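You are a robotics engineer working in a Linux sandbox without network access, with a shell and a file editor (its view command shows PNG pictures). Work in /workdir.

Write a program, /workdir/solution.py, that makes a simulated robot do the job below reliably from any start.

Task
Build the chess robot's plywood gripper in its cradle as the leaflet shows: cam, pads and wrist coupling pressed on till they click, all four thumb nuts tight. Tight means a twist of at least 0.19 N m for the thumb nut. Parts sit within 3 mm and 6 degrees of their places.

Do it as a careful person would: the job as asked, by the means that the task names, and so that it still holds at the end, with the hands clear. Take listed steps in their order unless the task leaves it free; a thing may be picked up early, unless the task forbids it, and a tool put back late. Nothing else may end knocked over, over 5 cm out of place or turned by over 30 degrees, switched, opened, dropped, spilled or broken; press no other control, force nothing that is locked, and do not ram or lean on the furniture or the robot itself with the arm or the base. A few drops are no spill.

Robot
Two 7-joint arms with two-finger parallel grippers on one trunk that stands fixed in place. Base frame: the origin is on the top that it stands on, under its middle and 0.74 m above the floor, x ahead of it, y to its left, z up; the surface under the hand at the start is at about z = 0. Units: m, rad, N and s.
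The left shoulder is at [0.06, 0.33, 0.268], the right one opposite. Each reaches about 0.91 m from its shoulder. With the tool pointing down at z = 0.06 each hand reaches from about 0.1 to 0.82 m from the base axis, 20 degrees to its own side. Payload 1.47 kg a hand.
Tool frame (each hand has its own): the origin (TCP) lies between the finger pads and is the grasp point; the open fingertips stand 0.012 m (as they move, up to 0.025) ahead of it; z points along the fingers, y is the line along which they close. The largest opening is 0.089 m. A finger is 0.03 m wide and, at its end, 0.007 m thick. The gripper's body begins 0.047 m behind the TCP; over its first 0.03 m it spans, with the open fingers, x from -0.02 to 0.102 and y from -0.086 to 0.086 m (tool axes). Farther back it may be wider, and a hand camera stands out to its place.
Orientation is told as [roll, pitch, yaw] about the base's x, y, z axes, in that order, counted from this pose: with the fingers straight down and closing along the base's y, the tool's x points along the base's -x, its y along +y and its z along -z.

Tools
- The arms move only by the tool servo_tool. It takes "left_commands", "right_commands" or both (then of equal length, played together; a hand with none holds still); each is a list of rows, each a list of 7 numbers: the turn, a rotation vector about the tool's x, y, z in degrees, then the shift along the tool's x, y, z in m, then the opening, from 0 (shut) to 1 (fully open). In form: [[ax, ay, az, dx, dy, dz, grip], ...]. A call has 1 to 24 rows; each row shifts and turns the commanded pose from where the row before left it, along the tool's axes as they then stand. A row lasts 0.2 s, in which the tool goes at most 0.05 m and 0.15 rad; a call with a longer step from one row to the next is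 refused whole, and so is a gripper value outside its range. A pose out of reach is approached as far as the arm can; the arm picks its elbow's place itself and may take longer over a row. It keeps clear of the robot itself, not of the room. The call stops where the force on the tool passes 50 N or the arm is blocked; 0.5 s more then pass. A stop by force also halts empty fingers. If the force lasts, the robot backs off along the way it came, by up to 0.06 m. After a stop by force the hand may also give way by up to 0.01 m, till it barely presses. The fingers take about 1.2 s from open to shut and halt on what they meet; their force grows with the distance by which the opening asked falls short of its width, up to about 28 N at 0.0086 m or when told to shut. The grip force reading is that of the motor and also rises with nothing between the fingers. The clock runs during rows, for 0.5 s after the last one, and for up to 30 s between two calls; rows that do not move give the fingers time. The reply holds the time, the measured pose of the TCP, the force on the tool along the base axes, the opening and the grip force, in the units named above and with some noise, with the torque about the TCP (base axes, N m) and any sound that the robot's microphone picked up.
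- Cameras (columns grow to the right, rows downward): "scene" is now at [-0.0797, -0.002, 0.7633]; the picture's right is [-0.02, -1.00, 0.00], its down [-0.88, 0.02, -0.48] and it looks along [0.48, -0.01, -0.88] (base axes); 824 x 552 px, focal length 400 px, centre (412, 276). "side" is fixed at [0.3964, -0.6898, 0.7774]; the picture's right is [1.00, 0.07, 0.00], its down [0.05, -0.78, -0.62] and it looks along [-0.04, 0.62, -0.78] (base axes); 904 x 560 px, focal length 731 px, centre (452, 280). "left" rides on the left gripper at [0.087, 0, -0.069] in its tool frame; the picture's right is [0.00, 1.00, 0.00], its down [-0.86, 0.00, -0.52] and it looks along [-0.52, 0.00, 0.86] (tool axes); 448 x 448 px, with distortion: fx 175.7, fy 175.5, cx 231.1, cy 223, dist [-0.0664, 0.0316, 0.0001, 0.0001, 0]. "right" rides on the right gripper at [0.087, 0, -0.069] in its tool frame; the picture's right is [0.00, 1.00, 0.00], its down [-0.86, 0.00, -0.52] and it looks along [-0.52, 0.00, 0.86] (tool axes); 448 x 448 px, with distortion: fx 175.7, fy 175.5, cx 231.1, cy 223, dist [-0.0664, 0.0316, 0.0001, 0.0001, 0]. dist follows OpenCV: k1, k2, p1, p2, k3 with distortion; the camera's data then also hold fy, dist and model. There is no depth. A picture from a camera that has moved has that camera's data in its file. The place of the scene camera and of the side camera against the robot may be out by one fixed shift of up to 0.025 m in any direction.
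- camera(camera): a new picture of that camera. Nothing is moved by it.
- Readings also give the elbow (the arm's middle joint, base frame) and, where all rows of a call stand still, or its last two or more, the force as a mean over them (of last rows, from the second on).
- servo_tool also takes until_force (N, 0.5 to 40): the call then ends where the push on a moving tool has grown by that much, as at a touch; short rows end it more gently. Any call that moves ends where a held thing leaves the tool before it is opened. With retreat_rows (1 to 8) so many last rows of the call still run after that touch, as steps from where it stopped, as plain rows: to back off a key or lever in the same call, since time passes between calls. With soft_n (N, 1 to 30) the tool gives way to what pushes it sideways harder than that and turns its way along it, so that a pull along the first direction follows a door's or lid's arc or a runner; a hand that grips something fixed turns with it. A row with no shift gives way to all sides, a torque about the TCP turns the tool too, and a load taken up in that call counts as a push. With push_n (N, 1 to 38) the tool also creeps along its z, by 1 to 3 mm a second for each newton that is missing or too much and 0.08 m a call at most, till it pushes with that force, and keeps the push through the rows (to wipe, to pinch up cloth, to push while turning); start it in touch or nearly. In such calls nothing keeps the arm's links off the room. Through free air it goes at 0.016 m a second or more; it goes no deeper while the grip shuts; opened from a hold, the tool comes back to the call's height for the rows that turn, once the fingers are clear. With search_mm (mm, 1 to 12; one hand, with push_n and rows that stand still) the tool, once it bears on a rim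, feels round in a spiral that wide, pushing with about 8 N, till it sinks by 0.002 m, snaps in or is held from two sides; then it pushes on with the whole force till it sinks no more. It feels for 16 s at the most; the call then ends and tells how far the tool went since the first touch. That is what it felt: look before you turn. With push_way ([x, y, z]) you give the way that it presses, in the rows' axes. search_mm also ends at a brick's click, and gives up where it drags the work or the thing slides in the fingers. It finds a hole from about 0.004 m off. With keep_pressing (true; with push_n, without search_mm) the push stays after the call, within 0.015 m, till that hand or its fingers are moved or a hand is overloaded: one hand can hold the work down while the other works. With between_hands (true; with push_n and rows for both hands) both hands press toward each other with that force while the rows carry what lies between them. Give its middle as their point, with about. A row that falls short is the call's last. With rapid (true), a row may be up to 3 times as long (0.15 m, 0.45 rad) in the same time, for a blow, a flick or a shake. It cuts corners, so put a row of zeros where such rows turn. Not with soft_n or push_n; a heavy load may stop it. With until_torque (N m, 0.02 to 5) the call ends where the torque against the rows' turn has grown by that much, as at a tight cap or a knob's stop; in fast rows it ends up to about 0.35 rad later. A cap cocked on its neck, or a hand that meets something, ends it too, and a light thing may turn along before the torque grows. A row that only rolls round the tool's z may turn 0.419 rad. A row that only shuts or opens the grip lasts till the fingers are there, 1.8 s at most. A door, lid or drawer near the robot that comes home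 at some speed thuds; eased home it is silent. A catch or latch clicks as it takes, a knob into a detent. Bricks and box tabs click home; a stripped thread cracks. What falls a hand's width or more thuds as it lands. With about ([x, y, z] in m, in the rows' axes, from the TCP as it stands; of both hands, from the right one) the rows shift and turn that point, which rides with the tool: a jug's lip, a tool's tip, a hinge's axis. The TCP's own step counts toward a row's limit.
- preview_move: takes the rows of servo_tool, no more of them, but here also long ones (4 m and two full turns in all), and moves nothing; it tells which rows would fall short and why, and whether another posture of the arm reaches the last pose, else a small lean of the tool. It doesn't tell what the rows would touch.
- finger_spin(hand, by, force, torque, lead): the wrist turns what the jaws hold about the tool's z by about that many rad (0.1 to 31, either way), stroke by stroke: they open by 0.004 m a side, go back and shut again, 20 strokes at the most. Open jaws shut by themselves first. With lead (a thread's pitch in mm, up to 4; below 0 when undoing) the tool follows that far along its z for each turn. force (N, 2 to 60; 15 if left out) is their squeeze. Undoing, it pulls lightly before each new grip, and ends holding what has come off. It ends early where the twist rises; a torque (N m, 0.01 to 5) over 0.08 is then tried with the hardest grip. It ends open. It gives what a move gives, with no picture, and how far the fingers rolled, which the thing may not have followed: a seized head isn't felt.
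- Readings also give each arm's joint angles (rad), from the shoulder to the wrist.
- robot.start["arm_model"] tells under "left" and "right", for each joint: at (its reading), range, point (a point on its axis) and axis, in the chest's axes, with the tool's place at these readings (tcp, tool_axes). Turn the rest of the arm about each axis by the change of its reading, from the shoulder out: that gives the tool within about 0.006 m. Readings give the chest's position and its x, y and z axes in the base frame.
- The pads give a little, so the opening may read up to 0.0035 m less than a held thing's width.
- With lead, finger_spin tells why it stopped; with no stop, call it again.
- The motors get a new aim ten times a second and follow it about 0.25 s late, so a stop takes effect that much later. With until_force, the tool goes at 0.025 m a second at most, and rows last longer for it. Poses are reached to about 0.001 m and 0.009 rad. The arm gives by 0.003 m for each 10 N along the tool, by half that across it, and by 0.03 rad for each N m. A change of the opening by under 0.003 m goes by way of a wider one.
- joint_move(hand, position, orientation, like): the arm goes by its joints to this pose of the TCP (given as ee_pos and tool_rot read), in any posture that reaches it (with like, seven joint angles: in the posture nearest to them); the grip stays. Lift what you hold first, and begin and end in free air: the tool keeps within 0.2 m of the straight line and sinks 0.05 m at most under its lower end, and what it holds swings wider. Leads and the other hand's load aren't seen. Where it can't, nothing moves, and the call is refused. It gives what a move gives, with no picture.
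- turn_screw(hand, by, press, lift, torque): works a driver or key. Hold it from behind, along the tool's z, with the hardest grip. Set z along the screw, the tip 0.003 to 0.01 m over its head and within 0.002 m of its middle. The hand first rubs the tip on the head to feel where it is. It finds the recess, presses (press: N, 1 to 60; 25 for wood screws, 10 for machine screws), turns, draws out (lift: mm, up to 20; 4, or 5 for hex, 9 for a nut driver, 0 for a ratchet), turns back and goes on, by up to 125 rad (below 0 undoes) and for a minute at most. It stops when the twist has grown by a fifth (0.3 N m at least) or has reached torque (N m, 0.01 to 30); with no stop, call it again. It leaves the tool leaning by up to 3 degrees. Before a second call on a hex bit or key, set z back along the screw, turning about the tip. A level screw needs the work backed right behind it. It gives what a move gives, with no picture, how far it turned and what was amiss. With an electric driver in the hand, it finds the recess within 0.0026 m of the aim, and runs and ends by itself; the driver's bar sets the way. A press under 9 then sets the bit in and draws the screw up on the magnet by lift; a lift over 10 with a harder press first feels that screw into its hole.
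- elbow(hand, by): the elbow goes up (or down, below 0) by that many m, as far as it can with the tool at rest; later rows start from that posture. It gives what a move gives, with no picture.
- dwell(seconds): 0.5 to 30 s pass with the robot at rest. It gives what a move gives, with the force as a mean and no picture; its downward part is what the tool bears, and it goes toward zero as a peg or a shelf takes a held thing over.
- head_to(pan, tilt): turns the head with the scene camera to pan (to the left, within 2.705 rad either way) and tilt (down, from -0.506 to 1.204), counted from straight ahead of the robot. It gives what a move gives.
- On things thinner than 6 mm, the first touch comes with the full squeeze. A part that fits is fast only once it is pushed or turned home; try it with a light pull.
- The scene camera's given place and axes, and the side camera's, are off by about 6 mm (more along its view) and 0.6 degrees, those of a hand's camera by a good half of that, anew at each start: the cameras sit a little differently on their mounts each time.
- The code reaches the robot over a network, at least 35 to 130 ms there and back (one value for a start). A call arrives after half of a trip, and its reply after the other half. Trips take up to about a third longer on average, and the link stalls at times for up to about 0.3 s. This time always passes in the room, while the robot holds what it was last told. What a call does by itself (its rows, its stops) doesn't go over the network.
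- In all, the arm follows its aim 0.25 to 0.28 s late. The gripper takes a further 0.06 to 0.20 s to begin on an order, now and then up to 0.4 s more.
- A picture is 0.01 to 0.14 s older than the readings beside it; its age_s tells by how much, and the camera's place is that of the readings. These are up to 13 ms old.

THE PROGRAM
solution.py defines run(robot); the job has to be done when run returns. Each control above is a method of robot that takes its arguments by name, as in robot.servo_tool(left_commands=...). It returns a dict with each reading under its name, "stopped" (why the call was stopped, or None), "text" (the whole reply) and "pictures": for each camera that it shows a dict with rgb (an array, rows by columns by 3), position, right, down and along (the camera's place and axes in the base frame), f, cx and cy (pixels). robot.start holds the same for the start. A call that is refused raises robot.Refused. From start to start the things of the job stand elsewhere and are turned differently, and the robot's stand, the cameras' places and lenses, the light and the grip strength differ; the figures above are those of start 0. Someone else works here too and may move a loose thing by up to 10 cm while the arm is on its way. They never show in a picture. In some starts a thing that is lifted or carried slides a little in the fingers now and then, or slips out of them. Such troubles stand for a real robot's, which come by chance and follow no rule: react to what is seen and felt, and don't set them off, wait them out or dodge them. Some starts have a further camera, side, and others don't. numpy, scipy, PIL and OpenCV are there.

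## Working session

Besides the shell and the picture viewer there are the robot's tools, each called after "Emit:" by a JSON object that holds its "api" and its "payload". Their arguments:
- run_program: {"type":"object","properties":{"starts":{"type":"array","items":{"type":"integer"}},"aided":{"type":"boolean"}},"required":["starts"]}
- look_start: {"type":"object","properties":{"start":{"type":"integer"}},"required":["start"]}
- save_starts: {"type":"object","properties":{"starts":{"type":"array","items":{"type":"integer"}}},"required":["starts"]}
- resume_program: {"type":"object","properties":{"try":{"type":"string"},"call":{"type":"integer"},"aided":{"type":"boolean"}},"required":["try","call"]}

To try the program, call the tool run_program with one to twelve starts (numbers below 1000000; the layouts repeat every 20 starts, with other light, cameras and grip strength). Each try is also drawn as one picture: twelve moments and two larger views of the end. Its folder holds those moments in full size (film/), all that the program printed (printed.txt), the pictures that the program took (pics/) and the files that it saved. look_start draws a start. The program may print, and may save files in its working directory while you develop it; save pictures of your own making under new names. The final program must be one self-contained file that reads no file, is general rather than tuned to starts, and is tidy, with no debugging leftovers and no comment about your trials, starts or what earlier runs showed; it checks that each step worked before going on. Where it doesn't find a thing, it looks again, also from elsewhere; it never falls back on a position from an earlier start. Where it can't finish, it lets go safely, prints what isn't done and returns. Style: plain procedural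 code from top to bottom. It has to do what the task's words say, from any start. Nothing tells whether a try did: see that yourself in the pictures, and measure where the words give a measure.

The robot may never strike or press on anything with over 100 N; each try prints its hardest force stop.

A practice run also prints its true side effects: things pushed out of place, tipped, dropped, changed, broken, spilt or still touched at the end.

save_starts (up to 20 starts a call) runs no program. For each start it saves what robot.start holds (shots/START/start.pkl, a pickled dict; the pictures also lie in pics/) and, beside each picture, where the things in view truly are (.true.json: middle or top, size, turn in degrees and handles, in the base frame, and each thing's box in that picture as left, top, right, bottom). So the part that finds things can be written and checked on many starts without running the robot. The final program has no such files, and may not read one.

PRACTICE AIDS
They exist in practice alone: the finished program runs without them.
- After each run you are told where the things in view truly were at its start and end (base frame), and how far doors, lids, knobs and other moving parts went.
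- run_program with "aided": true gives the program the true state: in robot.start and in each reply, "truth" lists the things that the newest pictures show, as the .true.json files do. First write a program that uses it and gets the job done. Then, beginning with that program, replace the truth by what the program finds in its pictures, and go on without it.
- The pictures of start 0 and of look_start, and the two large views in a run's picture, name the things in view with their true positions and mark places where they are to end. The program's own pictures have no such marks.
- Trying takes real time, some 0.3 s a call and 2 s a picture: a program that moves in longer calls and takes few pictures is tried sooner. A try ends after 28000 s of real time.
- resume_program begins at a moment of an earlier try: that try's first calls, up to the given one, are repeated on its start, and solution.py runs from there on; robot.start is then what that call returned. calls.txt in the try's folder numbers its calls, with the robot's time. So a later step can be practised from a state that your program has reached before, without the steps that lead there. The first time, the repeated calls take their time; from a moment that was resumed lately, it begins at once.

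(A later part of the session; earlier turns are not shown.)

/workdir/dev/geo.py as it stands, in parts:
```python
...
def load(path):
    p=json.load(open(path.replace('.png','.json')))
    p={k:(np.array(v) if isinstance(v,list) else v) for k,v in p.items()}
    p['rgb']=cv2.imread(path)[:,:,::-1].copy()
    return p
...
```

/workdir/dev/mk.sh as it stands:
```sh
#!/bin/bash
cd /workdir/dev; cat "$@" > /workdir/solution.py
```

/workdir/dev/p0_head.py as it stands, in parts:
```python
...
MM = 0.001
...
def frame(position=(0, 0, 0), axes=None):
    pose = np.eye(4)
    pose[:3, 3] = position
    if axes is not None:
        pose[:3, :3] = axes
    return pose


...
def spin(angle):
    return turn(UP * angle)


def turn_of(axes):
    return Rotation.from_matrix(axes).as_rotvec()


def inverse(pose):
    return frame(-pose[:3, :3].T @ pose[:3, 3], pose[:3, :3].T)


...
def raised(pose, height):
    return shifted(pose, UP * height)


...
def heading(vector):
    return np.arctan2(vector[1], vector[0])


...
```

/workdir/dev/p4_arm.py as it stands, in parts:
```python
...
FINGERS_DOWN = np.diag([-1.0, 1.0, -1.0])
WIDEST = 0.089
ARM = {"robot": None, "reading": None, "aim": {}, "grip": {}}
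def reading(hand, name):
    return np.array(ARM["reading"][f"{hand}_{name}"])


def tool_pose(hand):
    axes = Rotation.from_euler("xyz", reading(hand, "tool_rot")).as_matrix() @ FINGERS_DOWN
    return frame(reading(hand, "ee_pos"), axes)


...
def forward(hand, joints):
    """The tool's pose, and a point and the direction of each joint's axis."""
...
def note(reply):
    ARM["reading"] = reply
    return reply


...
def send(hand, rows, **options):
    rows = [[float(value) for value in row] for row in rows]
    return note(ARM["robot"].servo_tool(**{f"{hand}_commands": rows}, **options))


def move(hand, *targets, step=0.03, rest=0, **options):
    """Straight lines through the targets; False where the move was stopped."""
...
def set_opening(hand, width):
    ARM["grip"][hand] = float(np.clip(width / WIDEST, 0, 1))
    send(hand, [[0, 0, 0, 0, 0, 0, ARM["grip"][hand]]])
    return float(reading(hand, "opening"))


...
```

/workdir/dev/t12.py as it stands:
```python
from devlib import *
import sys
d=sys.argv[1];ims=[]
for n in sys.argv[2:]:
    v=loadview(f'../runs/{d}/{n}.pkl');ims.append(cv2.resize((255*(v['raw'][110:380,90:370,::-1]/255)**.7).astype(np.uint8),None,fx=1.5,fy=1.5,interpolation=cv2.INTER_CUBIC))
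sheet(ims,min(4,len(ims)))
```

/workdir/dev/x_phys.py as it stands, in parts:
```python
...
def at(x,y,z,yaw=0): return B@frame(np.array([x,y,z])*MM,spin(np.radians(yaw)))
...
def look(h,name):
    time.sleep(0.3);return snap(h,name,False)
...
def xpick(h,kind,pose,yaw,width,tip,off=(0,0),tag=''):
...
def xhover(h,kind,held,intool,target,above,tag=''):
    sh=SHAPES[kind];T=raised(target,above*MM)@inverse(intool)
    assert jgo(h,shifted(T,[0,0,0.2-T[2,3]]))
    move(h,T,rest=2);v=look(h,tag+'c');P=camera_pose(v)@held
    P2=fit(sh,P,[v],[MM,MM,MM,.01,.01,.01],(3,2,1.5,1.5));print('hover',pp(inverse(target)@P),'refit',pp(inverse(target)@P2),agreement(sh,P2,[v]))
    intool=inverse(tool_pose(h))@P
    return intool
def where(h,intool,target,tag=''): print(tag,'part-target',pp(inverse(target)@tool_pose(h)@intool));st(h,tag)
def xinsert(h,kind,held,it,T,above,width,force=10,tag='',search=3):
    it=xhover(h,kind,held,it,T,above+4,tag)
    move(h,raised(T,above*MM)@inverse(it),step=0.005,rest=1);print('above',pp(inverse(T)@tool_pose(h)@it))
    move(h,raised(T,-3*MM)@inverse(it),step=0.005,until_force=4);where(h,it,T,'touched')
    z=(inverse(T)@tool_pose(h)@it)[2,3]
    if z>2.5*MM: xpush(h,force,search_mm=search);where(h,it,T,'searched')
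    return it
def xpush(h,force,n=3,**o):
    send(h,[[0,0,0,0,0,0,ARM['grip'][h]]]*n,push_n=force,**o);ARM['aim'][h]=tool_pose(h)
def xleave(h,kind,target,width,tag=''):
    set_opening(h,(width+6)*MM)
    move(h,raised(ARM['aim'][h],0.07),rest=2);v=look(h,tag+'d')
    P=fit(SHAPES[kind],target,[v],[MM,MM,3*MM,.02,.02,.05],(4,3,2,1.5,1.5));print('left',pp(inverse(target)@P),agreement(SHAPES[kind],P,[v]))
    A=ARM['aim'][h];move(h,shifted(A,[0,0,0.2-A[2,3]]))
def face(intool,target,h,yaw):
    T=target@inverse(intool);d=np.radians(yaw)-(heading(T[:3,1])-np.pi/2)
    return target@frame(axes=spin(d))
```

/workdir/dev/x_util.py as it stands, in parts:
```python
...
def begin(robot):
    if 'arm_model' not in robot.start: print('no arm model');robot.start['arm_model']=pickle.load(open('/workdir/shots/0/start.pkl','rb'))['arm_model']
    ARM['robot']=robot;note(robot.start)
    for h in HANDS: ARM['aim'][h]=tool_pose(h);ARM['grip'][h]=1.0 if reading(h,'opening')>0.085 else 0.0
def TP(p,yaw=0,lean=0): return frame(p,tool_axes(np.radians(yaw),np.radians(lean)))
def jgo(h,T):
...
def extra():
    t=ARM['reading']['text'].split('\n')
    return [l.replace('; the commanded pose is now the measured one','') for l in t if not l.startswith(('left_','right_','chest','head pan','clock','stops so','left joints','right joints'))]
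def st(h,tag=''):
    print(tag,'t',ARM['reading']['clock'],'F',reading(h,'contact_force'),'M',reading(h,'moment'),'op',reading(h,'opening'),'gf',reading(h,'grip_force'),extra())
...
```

View /tmp/m.png

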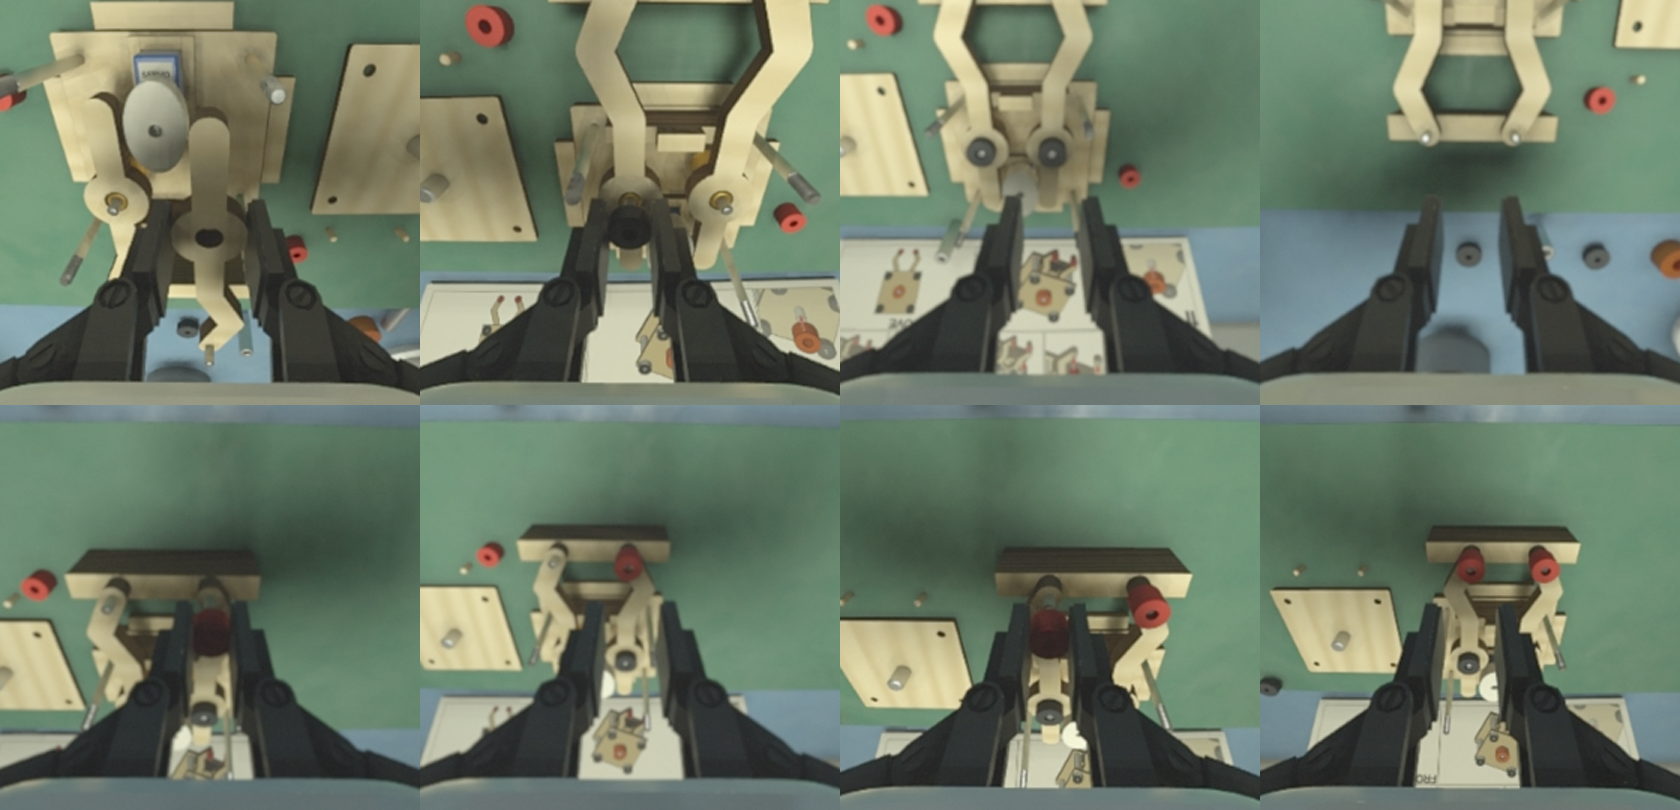

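```bash
cd /workdir/dev
tail -1 ../runs/015_start0/calls.txt; cat > e7.py <<'E'
def run(robot):
    begin(robot);h='right'
    for k,(p,t,yaw) in enumerate((((.516,-.103,.014),(45,45),-90),((.334,-.295,.014),(-45,45),-180),((.204,-.084,0),(45,-45),-180))):
        held,it=xpick(h,'spacer',frame(p),yaw,14,39,(0,0),'r%d'%k)
        T=face(it,at(*t,8),h,-180)
        xinsert(h,'spacer',held,it,T,72,14,8,'r%d'%k);xleave(h,'spacer',T,14,'r%d'%k)
    held,it=xpick(h,'cover',frame([.416,-.181,.014],spin(np.radians(1))),-179,14,9,(0,0),'v')
    T=at(0,0,57)
    xinsert(h,'cover',held,it,T,23,14,8,'v');xleave(h,'cover',T,14,'v')
    held,it=xpick(h,'nut',frame([.474,-.379,.014]),-180,26,3,(0,0),'n')
    T=face(it,at(45,-45,63),h,-180)
    it=xhover(h,'nut',held,it,T,21,'n')
    move(h,raised(T,17*MM)@inverse(it),step=0.005,rest=1)
    move(h,raised(T,-3*MM)@inverse(it),step=0.005,until_force=4);where(h,it,T,'touched')
    xpush(h,8,search_mm=3);where(h,it,T,'searched');look(h,'nd')
E
./mk.sh p0*.py p1*.py p2*.py p3*.py p4*.py x_util.py x_phys.py e7.py
```

```text
191 311.9 s servo_tool
```

Emit:
{"api": "resume_program", "payload": {"try": "015_start0", "call": 191, "aided": true}}

```text
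start 0: the program ran to its end; ended at 459 s after 85 calls; force stops 0; side effects: gr nut0 is still touched; picture: runs/016_start0/film.png
truly, at the start (base frame, m): servo motor middle [0.177, 0.181, 0.017], turned -5.0 degrees; pivot bush middle [0.325, 0.248, 0.033], turned 126.0 degrees; plywood finger middle [0.289, 0.14, 0.026], turned 160.0 degrees; collar middle [0.253, -0.046, 0.019], turned -85.0 degrees; pivot bush middle [0.455, 0.165, 0.033], turned -146.0 degrees; plywood finger middle [0.243, 0.318, 0.026], turned -174.0 degrees; collar middle [0.379, 0.325, 0.019], turned 1.0 degrees; spacer middle [0.516, -0.103, 0.039], turned 42.0 degrees; spacer middle [0.196, -0.26, 0.006], turned -96.0 degrees; spacer middle [0.334, -0.295, 0.039], turned 91.0 degrees; spacer middle [0.204, -0.084, 0.025], turned -119.0 degrees; cover plate middle [0.416, -0.181, 0.026], turned -179.0 degrees; oval cam middle [0.39, 0.254, 0.02], turned -80.0 degrees; grip pad middle [0.448, 0.072, 0.021], turned -114.0 degrees; grip pad middle [0.321, -0.117, 0.021], turned 136.0 degrees; thumb nut middle [0.474, -0.379, 0.021], turned -131.0 degrees
truly, at the end (base frame, m): servo motor middle [0.451, -0.024, 0.04], turned -89.0 degrees; pivot bush middle [0.402, -0.048, 0.042], turned 123.0 degrees; plywood finger middle [0.376, 0.004, 0.061], turned -95.0 degrees; collar middle [0.401, -0.048, 0.066], turned 5.0 degrees; pivot bush middle [0.401, 0.0, 0.042], turned -157.0 degrees; plywood finger middle [0.377, -0.05, 0.061], turned -89.0 degrees; spacer middle [0.466, 0.021, 0.048], turned -48.0 degrees; spacer middle [0.196, -0.26, 0.006], turned -96.0 degrees; spacer middle [0.376, 0.021, 0.048], turned 91.0 degrees; spacer middle [0.466, -0.069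, 0.048], turned -113.0 degrees; cover plate middle [0.421, -0.024, 0.084], turned -180.0 degrees; oval cam middle [0.441, -0.024, 0.056], turned 90.0 degrees; grip pad middle [0.299, -0.018, 0.056], turned -75.0 degrees; grip pad middle [0.304, -0.05, 0.068], turned -55.0 degrees; thumb nut middle [0.467, -0.069, 0.09], turned -134.0 degrees; thumb nut middle [0.17, -0.022, 0.007], turned -67.0 degrees
osed t 388.5 F [-1.1  0.4  0.7] M [0.02 0.   0.01] op 0.014 gf 27.6 []
spacer gripped [204.7  -83.85  -0.    -0.     0.     0.01] 0.7039075364653302
in tool [ -0.32   0.05  63.1  180.     0.03   0.18]
hover [ 0.19 -0.36 75.62 -0.05  0.02  0.16] refit [ 0.08 -0.24 75.64 -0.06  0.    0.17] 0.6811950072974047
above [ 0.31 -0.46 72.52 -0.05 -0.1   0.28]
touched part-target [ 0.71 -0.06  0.62 -0.05 -0.1   0.28]
touched t 400.9 F [ 0.2 -1.   1.2] M [-0.03 -0.01 -0.01] op 0.013 gf 27.8 ["stopped in row 15 (right hand): the force on the tool changed by as much as was asked; the commanded pose now lies on the row's line, as far along as the tool got"]
left [ 0.12  0.22  0.    0.04 -0.23 -0.01] 0.7716420748475443
cover seen [ 416.76 -180.63   14.      0.     -0.      0.27] 0.7663397902093538
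closed t 412.2 F [-0.3  0.4  1.2] M [-0.07  0.06 -0.03] op 0.0138 gf 27.6 []
cover gripped [ 416.56 -180.69   14.      0.      0.      0.27] 0.851000930692607
in tool [   0.06    0.03   34.7  -179.88   -0.97   -0.  ]
hover [-0.49 -0.03 27.04 -0.1   0.02 -0.01] refit [-0.59 -0.04 26.92 -0.    0.05 -0.01] 0.8122724964128878
above [-0.39  0.07 23.44 -0.1   0.02 -0.01]
touched part-target [ 0.28  0.25  0.64  0.01 -0.09 -0.01]
touched t 420.4 F [0.8 0.2 0.7] M [ 0.04 -0.03  0.01] op 0.0138 gf 27.4 ["stopped in row 6 (right hand): the force on the tool changed by as much as was asked; the commanded pose now lies on the row's line, as far along as the tool got"]
left [-0.43 -0.05  0.71  0.13  0.16 -0.11] 0.7267411432733836
nut seen [ 475.15 -378.54   14.     -0.     -0.     -0.06] 0.6236826722688892
closed t 433.9 F [ 0.7 -0.6  0. ] M [-0.01  0.   -0.01] op 0.0251 gf 27.8 []
nut gripped [ 475.62 -378.02   14.     -0.     -0.     -0.06] 0.3115414861094615
in tool [   1.46   -0.13   28.2  -179.89   -0.42   -0.18]
hover [ 1.64  0.19 21.29 -0.02 -0.    0.19] refit [ 1.59  0.27 21.17 -0.03 -0.06  0.19] 0.4740931874979372
touched part-target [ 0.94 -0.01  7.09 -0.02 -0.    0.19]
touched t 442.0 F [0.  0.2 0.5] M [-0.04 -0.03  0.01] op 0.0251 gf 27.4 ["stopped in row 5 (right hand): the force on the tool changed by as much as was asked; the commanded pose now lies on the row's line, as far along as the tool got"]
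searched part-target [1.97 0.7  6.17 0.6  1.37 0.3 ]
searched t 458.9 F [-2.9 -0.3  0.8] M [0.   0.02 0.02] op 0.0251 gf 28.0 ['the right tool went since the first touch: [0.0017, 0.0005, -0.0007]', 'stopped in row 3 (right hand): it sank and bears again, or is held from two sides']
```

```bash
cd /workdir/dev; head -19 ../runs/016_start0/printed.txt | cut -c1-150; python t12.py 016_start0 r0c r0d r1c r1d r2c r2d vc nd
```

```text
spacer seen [ 516.57 -102.35   14.      0.      0.     -0.03] 0.7884074224912262
closed t 334.8 F [0.2 0.1 0.1] M [ 0.   -0.01  0.02] op 0.0142 gf 28.3 []
spacer gripped [ 516.4  -102.35   14.      0.      0.     -0.05] 0.6265050270699991
in tool [  0.33   0.5   63.5  127.31 127.14   0.13]
hover [-1.71  0.19 75.8   0.07 -0.16  0.17] refit [-1.57 -0.   75.71  0.07 -0.11  0.17] 0.6531050153301351
above [-0.41  0.39 71.7   0.07 -0.16  0.17]
touched part-target [ 0.76 -0.15 55.6   0.12 -0.04  0.05]
touched t 343.6 F [-0.1  0.2  0.6] M [ 0.06 -0.05 -0.03] op 0.0142 gf 27.4 ["stopped in row 5 (right hand): the force on the tool changed by as much a
searched part-target [-0.86  0.57  0.3  -0.22 -0.56 -0.01]
searched t 354.2 F [-0.3 -0.4  1.5] M [0. 0. 0.] op 0.0142 gf 28.3 ['the right tool went since the first touch: [0.0008, 0.0012, -0.0002]', 'stopped i
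left [-0.72  0.3  -0.53  0.18 -0.18 -0.04] 0.7375931840350057
spacer seen [ 334.94 -294.4    14.     -0.     -0.     -0.1 ] 0.6766012202511729
closed t 365.8 F [ 0.1 -0.1 -0.1] M [-0.03  0.    0.01] op 0.0141 gf 27.9 []
spacer gripped [ 335.28 -294.89   14.     -0.     -0.      0.03] 0.5468222486629056
in tool [ -0.62   0.09  63.3  180.     0.01  -0.  ]
hover [ 1.36  0.03 76.2   0.01 -0.    0.03] refit [ 1.08  0.14 75.95  0.02  0.03  0.03] 0.685138452979431
above [ 0.76  0.63 72.6   0.01 -0.    0.03]
touched part-target [ 0.26 -0.07  1.2   0.01 -0.    0.03]
touched t 377.2 F [0.4 0.2 0.2] M [0.   0.01 0.  ] op 0.0141 gf 27.6 ["stopped in row 15 (right hand): the force on the tool changed by as much as was
```

View /tmp/m.png

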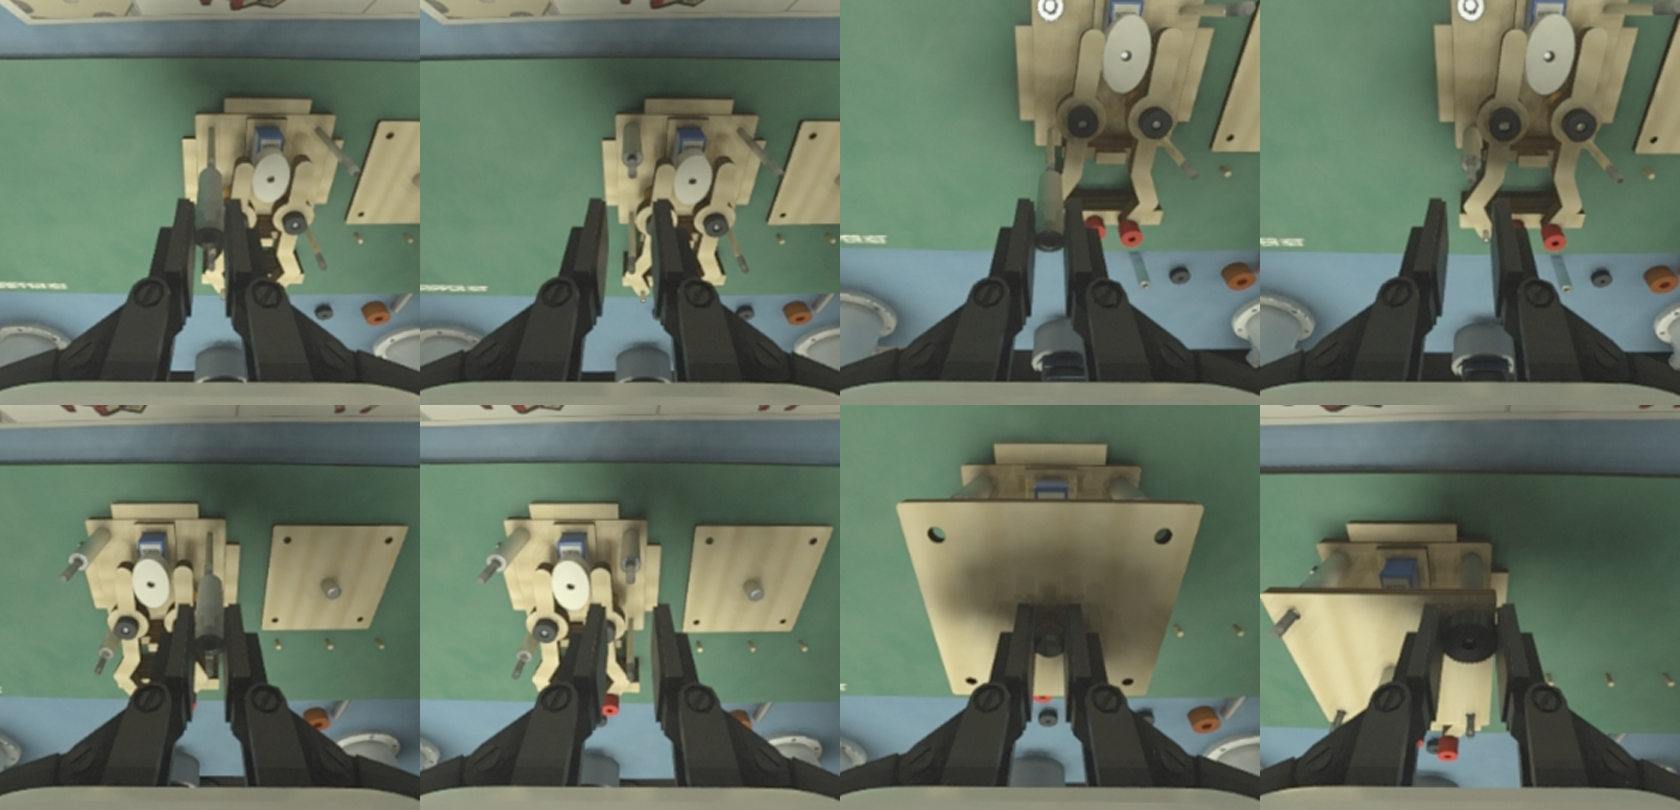

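```bash
cd /workdir/dev; ls ../runs/016_start0/film ../runs/016_start0/pics | head -40 | tr '\n' ' '; python - <<'E'
import pickle
for d,n in (('015','p1d'),('016','r0a'),('016','r0b'),('016','r0c'),('016','r0d')):
    r=pickle.load(open(f'../runs/{d}_start0/{n}.pkl','rb'))
    print(d,n,r['state']['clock'],[(t['name'][-6:],t['centre'],t['yaw']) for t in r['truth'] if 'pad' in t['name'] or 'finger' in t['name']])
E
sed -n '150,166p;189,194p' ../runs/016_start0/calls.txt | tr '\n' ';'; echo;  sed -n '150,166p;189,194p' ../runs/015_start0/calls.txt | tr '\n' ';'
```

```text
../runs/016_start0/film: 00_162s.png 01_186s.png 02_197s.png 03_220s.png 04_246s.png 05_259s.png 06_305s.png 07_323s.png 08_359s.png 09_401s.png 10_423s.png 11_459s.png  ../runs/016_start0/pics: 234_right.json 234_right.png 237_right.json 237_right.png 242_right.json 242_right.png 248_right.json 248_right.png 254_right.json 254_right.png 257_right.json 257_right.png 261_right.json 261_right.png 267_right.json 267_right.png 272_right.json 272_right.png 275_right.json 275_right.png 280_right.json 280_right.png 286_right.json 286_right.png 291_right.json 015 p1d 310.5 [('finger', [0.377, 0.001, 0.061], -91.0), ('finger', [0.377, -0.049, 0.061], -91.0), ('ip pad', [0.304, 0.001, 0.068], 69.0), ('ip pad', [0.304, -0.047, 0.068], -56.0)]
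016 r0a 331.3 [('finger', [0.376, 0.004, 0.061], -95.0), ('finger', [0.377, -0.049, 0.061], -91.0), ('ip pad', [0.299, -0.018, 0.056], -75.0), ('ip pad', [0.304, -0.047, 0.068], -57.0)]
016 r0b 334.8 [('finger', [0.376, 0.004, 0.061], -95.0), ('finger', [0.377, -0.049, 0.061], -91.0), ('ip pad', [0.299, -0.018, 0.056], -75.0), ('ip pad', [0.304, -0.047, 0.068], -57.0)]
016 r0c 340.7 [('finger', [0.376, 0.004, 0.061], -95.0), ('finger', [0.377, -0.049, 0.061], -91.0), ('ip pad', [0.299, -0.018, 0.056], -75.0), ('ip pad', [0.304, -0.047, 0.068], -57.0)]
016 r0d 356.8 [('finger', [0.376, 0.005, 0.061], -95.0), ('finger', [0.377, -0.049, 0.061], -91.0), ('ip pad', [0.299, -0.018, 0.056], -75.0), ('ip pad', [0.304, -0.045, 0.068], -58.0)]
150 249.9 s servo_tool;151 254.7 s joint_move;152 255.0 s camera;153 256.3 s servo_tool;154 257.8 s joint_move;155 259.2 s servo_tool;156 259.5 s camera;157 261.3 s servo_tool;158 262.7 s servo_tool;159 263.0 s camera;160 264.6 s servo_tool;161 268.5 s joint_move;162 270.2 s servo_tool;163 270.6 s camera;164 271.6 s servo_tool;165 272.6 s servo_tool;166 289.8 s servo_tool;189 325.7 s servo_tool;190 326.1 s camera;191 327.1 s servo_tool;192 328.0 s servo_tool;193 330.1 s joint_move;194 331.3 s servo_tool;
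150 247.6 s servo_tool;151 252.4 s joint_move;152 252.7 s camera;153 254.0 s servo_tool;154 256.3 s joint_move;155 258.4 s servo_tool;156 258.8 s camera;157 260.6 s servo_tool;158 261.9 s servo_tool;159 262.3 s camera;160 263.8 s servo_tool;161 267.7 s joint_move;162 269.5 s servo_tool;163 269.8 s camera;164 270.8 s servo_tool;165 271.9 s servo_tool;166 274.1 s servo_tool;189 310.5 s servo_tool;190 310.9 s camera;191 311.9 s servo_tool;
```

```bash
cd /workdir/dev
tail -6 ../runs/016_start0/calls.txt; cat > e7.py <<'E'
def run(robot):
    begin(robot);h='right';ARM['grip'][h]=0.0
    def z(tag):
        r=robot.camera(camera=h);print(tag,reading(h,'ee_pos')*1000,reading(h,'tool_rot'),[(t['centre'],t['yaw']) for t in r['truth'] if 'nut' in t['name'] and t['centre'][2]>0.05]);st(h)
    z('start')
    for k in range(4):
        note(robot.finger_spin(hand=h,by=12.6,lead=1.0,torque=0.25,force=15));z('spin')
E
./mk.sh p0*.py p1*.py p2*.py p3*.py p4*.py x_util.py x_phys.py e7.py
```

```text
271 439.1 s servo_tool
272 439.5 s camera
273 440.5 s servo_tool
274 442.0 s servo_tool
275 458.9 s servo_tool
276 459.2 s camera
```

Emit:
{"api": "resume_program", "payload": {"try": "016_start0", "call": 274, "aided": true}}

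```text
start 0: the program ran to its end; ended at 617 s after 9 calls; force stops 0; side effects: none; picture: runs/017_start0/film.png
truly, at the start (base frame, m): servo motor middle [0.177, 0.181, 0.017], turned -5.0 degrees; pivot bush middle [0.325, 0.248, 0.033], turned 126.0 degrees; plywood finger middle [0.289, 0.14, 0.026], turned 160.0 degrees; collar middle [0.253, -0.046, 0.019], turned -85.0 degrees; pivot bush middle [0.455, 0.165, 0.033], turned -146.0 degrees; plywood finger middle [0.243, 0.318, 0.026], turned -174.0 degrees; collar middle [0.379, 0.325, 0.019], turned 1.0 degrees; spacer middle [0.516, -0.103, 0.039], turned 42.0 degrees; spacer middle [0.196, -0.26, 0.006], turned -96.0 degrees; spacer middle [0.334, -0.295, 0.039], turned 91.0 degrees; spacer middle [0.204, -0.084, 0.025], turned -119.0 degrees; cover plate middle [0.416, -0.181, 0.026], turned -179.0 degrees; oval cam middle [0.39, 0.254, 0.02], turned -80.0 degrees; grip pad middle [0.448, 0.072, 0.021], turned -114.0 degrees; grip pad middle [0.321, -0.117, 0.021], turned 136.0 degrees; thumb nut middle [0.474, -0.379, 0.021], turned -131.0 degrees
truly, at the end (base frame, m): servo motor middle [0.45, -0.025, 0.04], turned -90.0 degrees; pivot bush middle [0.401, -0.049, 0.042], turned 123.0 degrees; plywood finger middle [0.375, 0.002, 0.061], turned -93.0 degrees; collar middle [0.4, -0.049, 0.066], turned 5.0 degrees; plywood finger middle [0.376, -0.05, 0.061], turned -90.0 degrees; collar middle [0.4, -0.001, 0.066], turned -92.0 degrees; spacer middle [0.466, 0.02, 0.048], turned -49.0 degrees; spacer middle [0.196, -0.26, 0.006], turned -96.0 degrees; spacer middle [0.375, 0.021, 0.048], turned 105.0 degrees; spacer middle [0.465, -0.069, 0.047], turned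 -139.0 degrees; cover plate middle [0.42, -0.024, 0.083], turned 180.0 degrees; oval cam middle [0.44, -0.025, 0.056], turned 89.0 degrees; grip pad middle [0.299, -0.018, 0.056], turned -75.0 degrees; grip pad middle [0.303, -0.049, 0.068], turned -56.0 degrees; thumb nut middle [0.466, -0.069, 0.084], turned 78.0 degrees; thumb nut middle [0.17, -0.022, 0.007], turned -67.0 degrees
start [466.  -69.9 119.9] [0.003 0.002 3.14 ] [([0.466, -0.07, 0.099], -132.0)]
 t 437.8 F [-0.4  1.1  0.3] M [0.06 0.01 0.  ] op 0.0251 gf 27.8 ["stopped in row 2 (right hand): the force on the tool changed by as much as was asked; the commanded pose now lies on the row's line, as far along as the tool got"]
spin [466.2 -69.1 117.1] [0.015 0.005 3.089] [([0.466, -0.069, 0.089], -138.0)]
 t 488.4 F [0.5 0.  0.3] M [ 0.   -0.02 -0.04] op 0.0384 gf 0.1 ['fingers rolled: 12.601', 'strokes: 6']
spin [465.8 -69.1 114.8] [0.014 0.007 3.054] [([0.467, -0.069, 0.087], -140.0)]
 t 540.3 F [ 0.3  0.8 -0.4] M [-0.01 -0.02  0.  ] op 0.0384 gf 0.0 ['fingers rolled: 12.601', 'strokes: 6']
spin [466.4 -69.1 112.8] [0.017 0.007 3.03 ] [([0.466, -0.069, 0.085], -141.0)]
 t 592.5 F [-0.7 -0.5 -0.9] M [ 0.    0.04 -0.03] op 0.0384 gf 0.0 ['fingers rolled: 12.601', 'strokes: 6']
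spin [466.  -68.3 112.4] [ 0.023 -0.003 -2.574] [([0.466, -0.069, 0.084], 78.0)]
 t 617.1 F [ 0.6 -0.4  0.7] M [0.01 0.02 0.  ] op 0.0384 gf 0.1 ['fingers rolled: 2.164', 'strokes: 4', 'stopped: the twist at the wrist rose to the torque asked for']
```

```bash
cd /workdir/dev
cat > e7.py <<'E'
def run(robot):
    begin(robot);h='right';ARM['grip'][h]=0.0
    def z(tag):
        r=robot.camera(camera=h);print(tag,reading(h,'tool_rot')[2],reading(h,'moment')[2],reading(h,'contact_force'),[(t['centre'][2],t['yaw']) for t in r['truth'] if 'nut' in t['name'] and t['centre'][2]>0.05],extra())
    for k in range(2):
        t=time.time();r=note(robot.finger_spin(hand=h,by=31,lead=1.0,torque=0.25,force=15));print(time.time()-t,r['clock'],r['stopped'],[k for k in r if not k.startswith(('left','right'))]);z('spin')
    set_opening(h,0);z('grip')
    for k in range(9):
        send(h,[[0,0,1.0,0,0,0,0]]+[[0,0,0,0,0,0,0]]*3);z('turn')
    set_opening(h,0.038);ARM['aim'][h]=tool_pose(h);move(h,raised(ARM['aim'][h],0.08))
    jgo(h,TP([0.36,-0.52,0.28],-90));h='left'
    held,it=xpick(h,'coupling',frame([.165,-.229,0]),180,36,4,(0,0),'u')
    T=face(it,at(0,0,63),h,180)
    xinsert(h,'coupling',held,it,T,19,36,10,'u');xleave(h,'coupling',T,36,'u')
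E
./mk.sh p0*.py p1*.py p2*.py p3*.py p4*.py x_util.py x_phys.py e7.py
```

```text
(no output)
```

Emit:
{"api": "resume_program", "payload": {"try": "016_start0", "call": 274, "aided": true}}

```text
start 0: the program ran to its end; ended at 617 s after 47 calls; force stops 0; side effects: none; picture: runs/018_start0/film.png
truly, at the start (base frame, m): servo motor middle [0.177, 0.181, 0.017], turned -5.0 degrees; pivot bush middle [0.325, 0.248, 0.033], turned 126.0 degrees; plywood finger middle [0.289, 0.14, 0.026], turned 160.0 degrees; collar middle [0.253, -0.046, 0.019], turned -85.0 degrees; pivot bush middle [0.455, 0.165, 0.033], turned -146.0 degrees; plywood finger middle [0.243, 0.318, 0.026], turned -174.0 degrees; collar middle [0.379, 0.325, 0.019], turned 1.0 degrees; spacer middle [0.516, -0.103, 0.039], turned 42.0 degrees; spacer middle [0.196, -0.26, 0.006], turned -96.0 degrees; spacer middle [0.334, -0.295, 0.039], turned 91.0 degrees; spacer middle [0.204, -0.084, 0.025], turned -119.0 degrees; cover plate middle [0.416, -0.181, 0.026], turned -179.0 degrees; oval cam middle [0.39, 0.254, 0.02], turned -80.0 degrees; grip pad middle [0.448, 0.072, 0.021], turned -114.0 degrees; grip pad middle [0.321, -0.117, 0.021], turned 136.0 degrees; thumb nut middle [0.474, -0.379, 0.021], turned -131.0 degrees
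truly, at the end (base frame, m): servo motor middle [0.451, -0.023, 0.04], turned -90.0 degrees; pivot bush middle [0.402, -0.047, 0.042], turned 123.0 degrees; plywood finger middle [0.376, 0.004, 0.061], turned -94.0 degrees; plywood finger middle [0.377, -0.048, 0.061], turned -91.0 degrees; spacer middle [0.466, 0.022, 0.048], turned -49.0 degrees; spacer middle [0.196, -0.26, 0.006], turned -96.0 degrees; spacer middle [0.376, 0.022, 0.048], turned 105.0 degrees; spacer middle [0.466, -0.068, 0.048], turned -139.0 degrees; cover plate middle [0.421, -0.023, 0.084], turned -180.0 degrees; grip pad middle [0.299, -0.018, 0.056], turned -75.0 degrees; grip pad middle [0.304, -0.046, 0.068], turned -57.0 degrees; thumb nut middle [0.467, -0.068, 0.085], turned 96.0 degrees; thumb nut middle [0.17, -0.022, 0.007], turned -67.0 degrees; thumb nut middle [0.167, -0.149, 0.007], turned -114.0 degrees; thumb nut middle [0.503, -0.298, 0.021], turned 22.0 degrees; wrist coupling middle [0.165, -0.229, 0.009], turned 166.0 degrees
146.62007093429565 500.6 None ['stopped', 'text', 'clock', 'chest position', 'chest axes', 'head pan, tilt', 'fingers rolled', 'strokes', 'truth', 'pictures']
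spin 1.037 0.01 [-0.2  0.1 -0.1] [(0.088, -76.0)] ['fingers rolled: 17.802', 'strokes: 7']
134.25319814682007 566.5 None ['stopped', 'text', 'clock', 'chest position', 'chest axes', 'head pan, tilt', 'fingers rolled', 'strokes', 'truth', 'pictures']
spin 1.035 -0.02 [ 0.  -0.2  1.1] [(0.085, 104.0)] ['fingers rolled: 15.708', 'strokes: 6']
grip 1.035 0.01 [-0.3  0.9  0.2] [(0.085, 104.0)] []
turn 1.016 -0.05 [ 0.4 -0.5 -0.9] [(0.085, 103.0)] []
turn 1.0 0.04 [-0.1 -0.4  2.4] [(0.085, 102.0)] []
turn 0.983 0.02 [0.3 0.1 0.1] [(0.085, 101.0)] []
turn 0.967 0.0 [0.  0.2 2.8] [(0.085, 100.0)] []
turn 0.949 0.04 [-1.5  0.1  3. ] [(0.085, 99.0)] []
turn 0.932 0.01 [ 0.3 -0.3  3.9] [(0.085, 98.0)] []
turn 0.916 0.01 [-0.5 -0.9  2.5] [(0.085, 97.0)] []
turn 0.899 -0.01 [-0.9 -1.4  2.6] [(0.085, 96.0)] []
turn 0.883 0.03 [-1.4  0.2  2.2] [(0.085, 95.0)] []
refused it found no way there; nothing moved [ 0.165 -0.229  0.15 ]
coupling seen [ 167.   -228.43   -0.      0.     -0.     -0.1 ] 0.7792496976536096
closed t 601.9 F [ 0.2 -0.4 -0.2] M [-0.02  0.01  0.02] op 0.0 gf 22.3 []
coupling gripped [ 167.44 -227.88   -0.      0.     -0.     -0.11] 0.7898176987536523
in tool [-30.57  31.33  28.54 180.     0.03   0.18]
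hover [ 1.35  2.77 23.9  -0.    0.   -0.07] refit [ 1.35  2.88 23.82 -0.   -0.   -0.07] 0.07028726853408651
above [ 0.49  1.47 18.76 -0.    0.12 -0.07]
touched part-target [ 0.19  1.27 -3.04 -0.    0.12 -0.07]
touched t 612.5 F [-0.3 -0.4  1.2] M [0.04 0.04 0.  ] op 0.0 gf 22.3 []
left [ 0.2   0.17 -1.6  -0.08  0.1   0.  ] 0.21669739999897192
```

```bash
cd /workdir/dev
cat > e8.py <<'E'
import re
def prev(h,*Ts):
    rows=[];s=ARM['aim'][h]
    for T in Ts:
        rows.append([*np.degrees(turn_of(s[:3,:3].T@T[:3,:3])),*(s[:3,:3].T@(T[:3,3]-s[:3,3])),0.4]);s=T
    r=ARM['robot'].preview_move(**{h+'_commands':[[float(x) for x in r] for r in rows]})
    m=re.search(r'\(row (\d): ([^;]*); short by ([\d.]+) m',r['text'])
    return (m[1],m[2][-12:],float(m[3])) if m else r['text'][:12]
def jq(h,q):
    T=forward(h,np.array(q))[0]
    note(ARM['robot'].joint_move(hand=h,position=T[:3,3].tolist(),orientation=Rotation.from_matrix(T[:3,:3]@FINGERS_DOWN).as_euler('xyz').tolist(),like=q));ARM['aim'][h]=T
    print(h,T[:3,3],reading(h,'joint angles'))
def run(robot):
    begin(robot)
    set_opening('left',0.036);set_opening('right',0.036)
    for h,o,s in (('left','right',-1),('right','left',1)):
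        jq(o,[0,-0.9,0,1.4,0,1.5,0])
        jgo(h,TP([0.33,s*0.1,0.17],s*-180 if 1 else 0))
        if h=='left': robot.camera(camera='side')
        c=np.array([0.06,s*0.33,0])
        for z,lean in ((0.03,0),(0.12,0),(0.03,-20)):
            out=[]
            for az in (-15,0,20,40,60):
                d=np.array([np.cos(np.radians(az)),-s*np.sin(np.radians(az)),0]);yaw=np.degrees(heading(d))+180
                r=prev(h,TP(c+0.25*d+[0,0,z],yaw,lean),TP(c+0.05*d+[0,0,z],yaw,lean))
                out.append((az,r if isinstance(r,str) else (r[0],r[1],round(0.05+r[2],3))))
            print(h,z,lean,out)
E
./mk.sh p0*.py p1*.py p2*.py p3*.py p4*.py x_util.py x_phys.py e8.py
```

```text
(no output)
```

Emit:
{"api": "run_program", "payload": {"starts": [0], "aided": true}}

```text
start 0: the program ran to its end; ended at 20 s after 37 calls; force stops 0; side effects: none; picture: runs/019_start0/film.png
truly, at the start (base frame, m): servo motor middle [0.177, 0.181, 0.017], turned -5.0 degrees; pivot bush middle [0.325, 0.248, 0.033], turned 126.0 degrees; plywood finger middle [0.289, 0.14, 0.026], turned 160.0 degrees; collar middle [0.253, -0.046, 0.019], turned -85.0 degrees; pivot bush middle [0.455, 0.165, 0.033], turned -146.0 degrees; plywood finger middle [0.243, 0.318, 0.026], turned -174.0 degrees; collar middle [0.379, 0.325, 0.019], turned 1.0 degrees; spacer middle [0.516, -0.103, 0.039], turned 42.0 degrees; spacer middle [0.196, -0.26, 0.006], turned -96.0 degrees; spacer middle [0.334, -0.295, 0.039], turned 91.0 degrees; spacer middle [0.204, -0.084, 0.025], turned -119.0 degrees; cover plate middle [0.416, -0.181, 0.026], turned -179.0 degrees; oval cam middle [0.39, 0.254, 0.02], turned -80.0 degrees; grip pad middle [0.448, 0.072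, 0.021], turned -114.0 degrees; grip pad middle [0.321, -0.117, 0.021], turned 136.0 degrees; thumb nut middle [0.474, -0.379, 0.021], turned -131.0 degrees
truly, at the end (base frame, m): servo motor middle [0.177, 0.181, 0.017], turned -5.0 degrees; pivot bush middle [0.325, 0.248, 0.033], turned 126.0 degrees; plywood finger middle [0.289, 0.14, 0.026], turned 160.0 degrees; collar middle [0.253, -0.046, 0.019], turned -85.0 degrees; pivot bush middle [0.455, 0.165, 0.033], turned -146.0 degrees; plywood finger middle [0.243, 0.318, 0.026], turned -174.0 degrees; collar middle [0.379, 0.325, 0.019], turned 1.0 degrees; spacer middle [0.516, -0.103, 0.039], turned 42.0 degrees; spacer middle [0.196, -0.26, 0.006], turned -96.0 degrees; spacer middle [0.334, -0.295, 0.039], turned 91.0 degrees; spacer middle [0.204, -0.084, 0.025], turned -119.0 degrees; cover plate middle [0.416, -0.181, 0.026], turned -179.0 degrees; oval cam middle [0.39, 0.254, 0.02], turned -80.0 degrees; grip pad middle [0.448, 0.072, 0.021], turned -114.0 degrees; grip pad middle [0.321, -0.117, 0.021], turned 136.0 degrees; thumb nut middle [0.474, -0.379, 0.021], turned -131.0 degrees
right [ 0.2154 -0.3301  0.7953] [-0.942 -0.838 -0.154  1.346  0.853  1.784 -0.504]
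left 0.03 0 [(-15, ('1', 'is stretched', 0.101)), (0, ('2', 'he other arm', 0.17)), (20, ('2', 'he other arm', 0.179)), (40, ('2', 'he other arm', 0.179)), (60, ('2', 'he other arm', 0.183))]
left 0.12 0 [(-15, ('1', 'is stretched', 0.106)), (0, ('2', 'he other arm', 0.155)), (20, ('2', 'he other arm', 0.183)), (40, ('2', 'he other arm', 0.188)), (60, ('2', 'he other arm', 0.186))]
left 0.03 -20 [(-15, ('1', 'is stretched', 0.145)), (0, ('1', 'is stretched', 0.071)), (20, ('2', 'he other arm', 0.111)), (40, ('2', 'he other arm', 0.096)), (60, ('2', 'he other arm', 0.095))]
left [0.2154 0.33   0.7951] [ 0.    -0.901  0.     1.405  0.002  1.494  0.   ]
right 0.03 0 [(-15, ('1', 'is stretched', 0.096)), (0, ('2', 'he other arm', 0.13)), (20, ('2', 'he other arm', 0.127)), (40, ('2', 'he other arm', 0.13)), (60, ('2', 'he other arm', 0.156))]
right 0.12 0 [(-15, ('1', 'is stretched', 0.101)), (0, ('2', 'he other arm', 0.125)), (20, ('2', 'he other arm', 0.124)), (40, ('2', 'he other arm', 0.138)), (60, ('2', 'he other arm', 0.169))]
right 0.03 -20 [(-15, ('1', 'is stretched', 0.143)), (0, ('1', 'is stretched', 0.067)), (20, ('2', "robot's body", 0.097)), (40, ('2', "robot's body", 0.094)), (60, ('2', "robot's body", 0.091))]
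```

```bash
cd /workdir/dev
cat > e7.py <<'E'
def jq(h,q):
    T=forward(h,np.array(q))[0]
    note(ARM['robot'].joint_move(hand=h,position=T[:3,3].tolist(),orientation=Rotation.from_matrix(T[:3,:3]@FINGERS_DOWN).as_euler('xyz').tolist(),like=q));ARM['aim'][h]=T
    print(h,T[:3,3],reading(h,'joint angles'))
def run(robot):
    begin(robot);h='right';ARM['grip'][h]=0.0
    def z(tag):
        r=robot.camera(camera=h);print(tag,ARM['reading']['clock'],reading(h,'ee_pos'),reading(h,'joint angles')[6],reading(h,'moment')[2],reading(h,'contact_force'),reading(h,'grip_force'),[(t['centre'][2],t['yaw']) for t in r['truth'] if 'nut' in t['name'] and t['centre'][2]>0.05],extra())
    wide,light=0.036/WIDEST,0.0225/WIDEST
    set_opening(h,0.036);move(h,raised(ARM['aim'][h],-0.0105));t=time.time()
    for k in range(6):
        back=-2.75-reading(h,'joint angles')[6];n=int(abs(back)/0.41)+1
        send(h,[[0,0,0,0,0,0,wide]]+[[0,0,np.degrees(back/n),0,0,0,wide]]*n+[[0]*6+[wide]]+[[0]*6+[light]])
        send(h,[[0,0,np.degrees(5.5/14),0,0,0.000875/14,light]]*14);z('stroke')
    print(time.time()-t)
    set_opening(h,0.036);send(h,[[0,0,-22,0,0,0,wide]]*7)
    for k in range(2):
        t=time.time();r=note(robot.finger_spin(hand=h,by=31,lead=1.0,torque=0.25,force=15));print(time.time()-t,r['clock'],r['stopped']);z('spin')
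        if r['stopped'] or 'twist' in r['text']: break
    set_opening(h,0);z('grip')
    for k in range(8):
        send(h,[[0,0,2.0,0,0,0,0]]+[[0,0,0,0,0,0,0]]*3);z('turn')
    set_opening(h,0.038);ARM['aim'][h]=tool_pose(h);move(h,raised(ARM['aim'][h],0.08))
    jq(h,[0.3,-0.3,0,1.7,0,1.4,0]);jq(h,[0.2,-0.9,0,1.4,0,1.5,0]);h='left'
    held,it=xpick(h,'coupling',frame([.167,-.228,0]),180,36,4,(0,0),'u')
    T=face(it,at(0,0,63),h,180)
    xinsert(h,'coupling',held,it,T,19,36,10,'u');xleave(h,'coupling',T,36,'u')
E
./mk.sh p0*.py p1*.py p2*.py p3*.py p4*.py x_util.py x_phys.py e7.py
```

```text
(no output)
```

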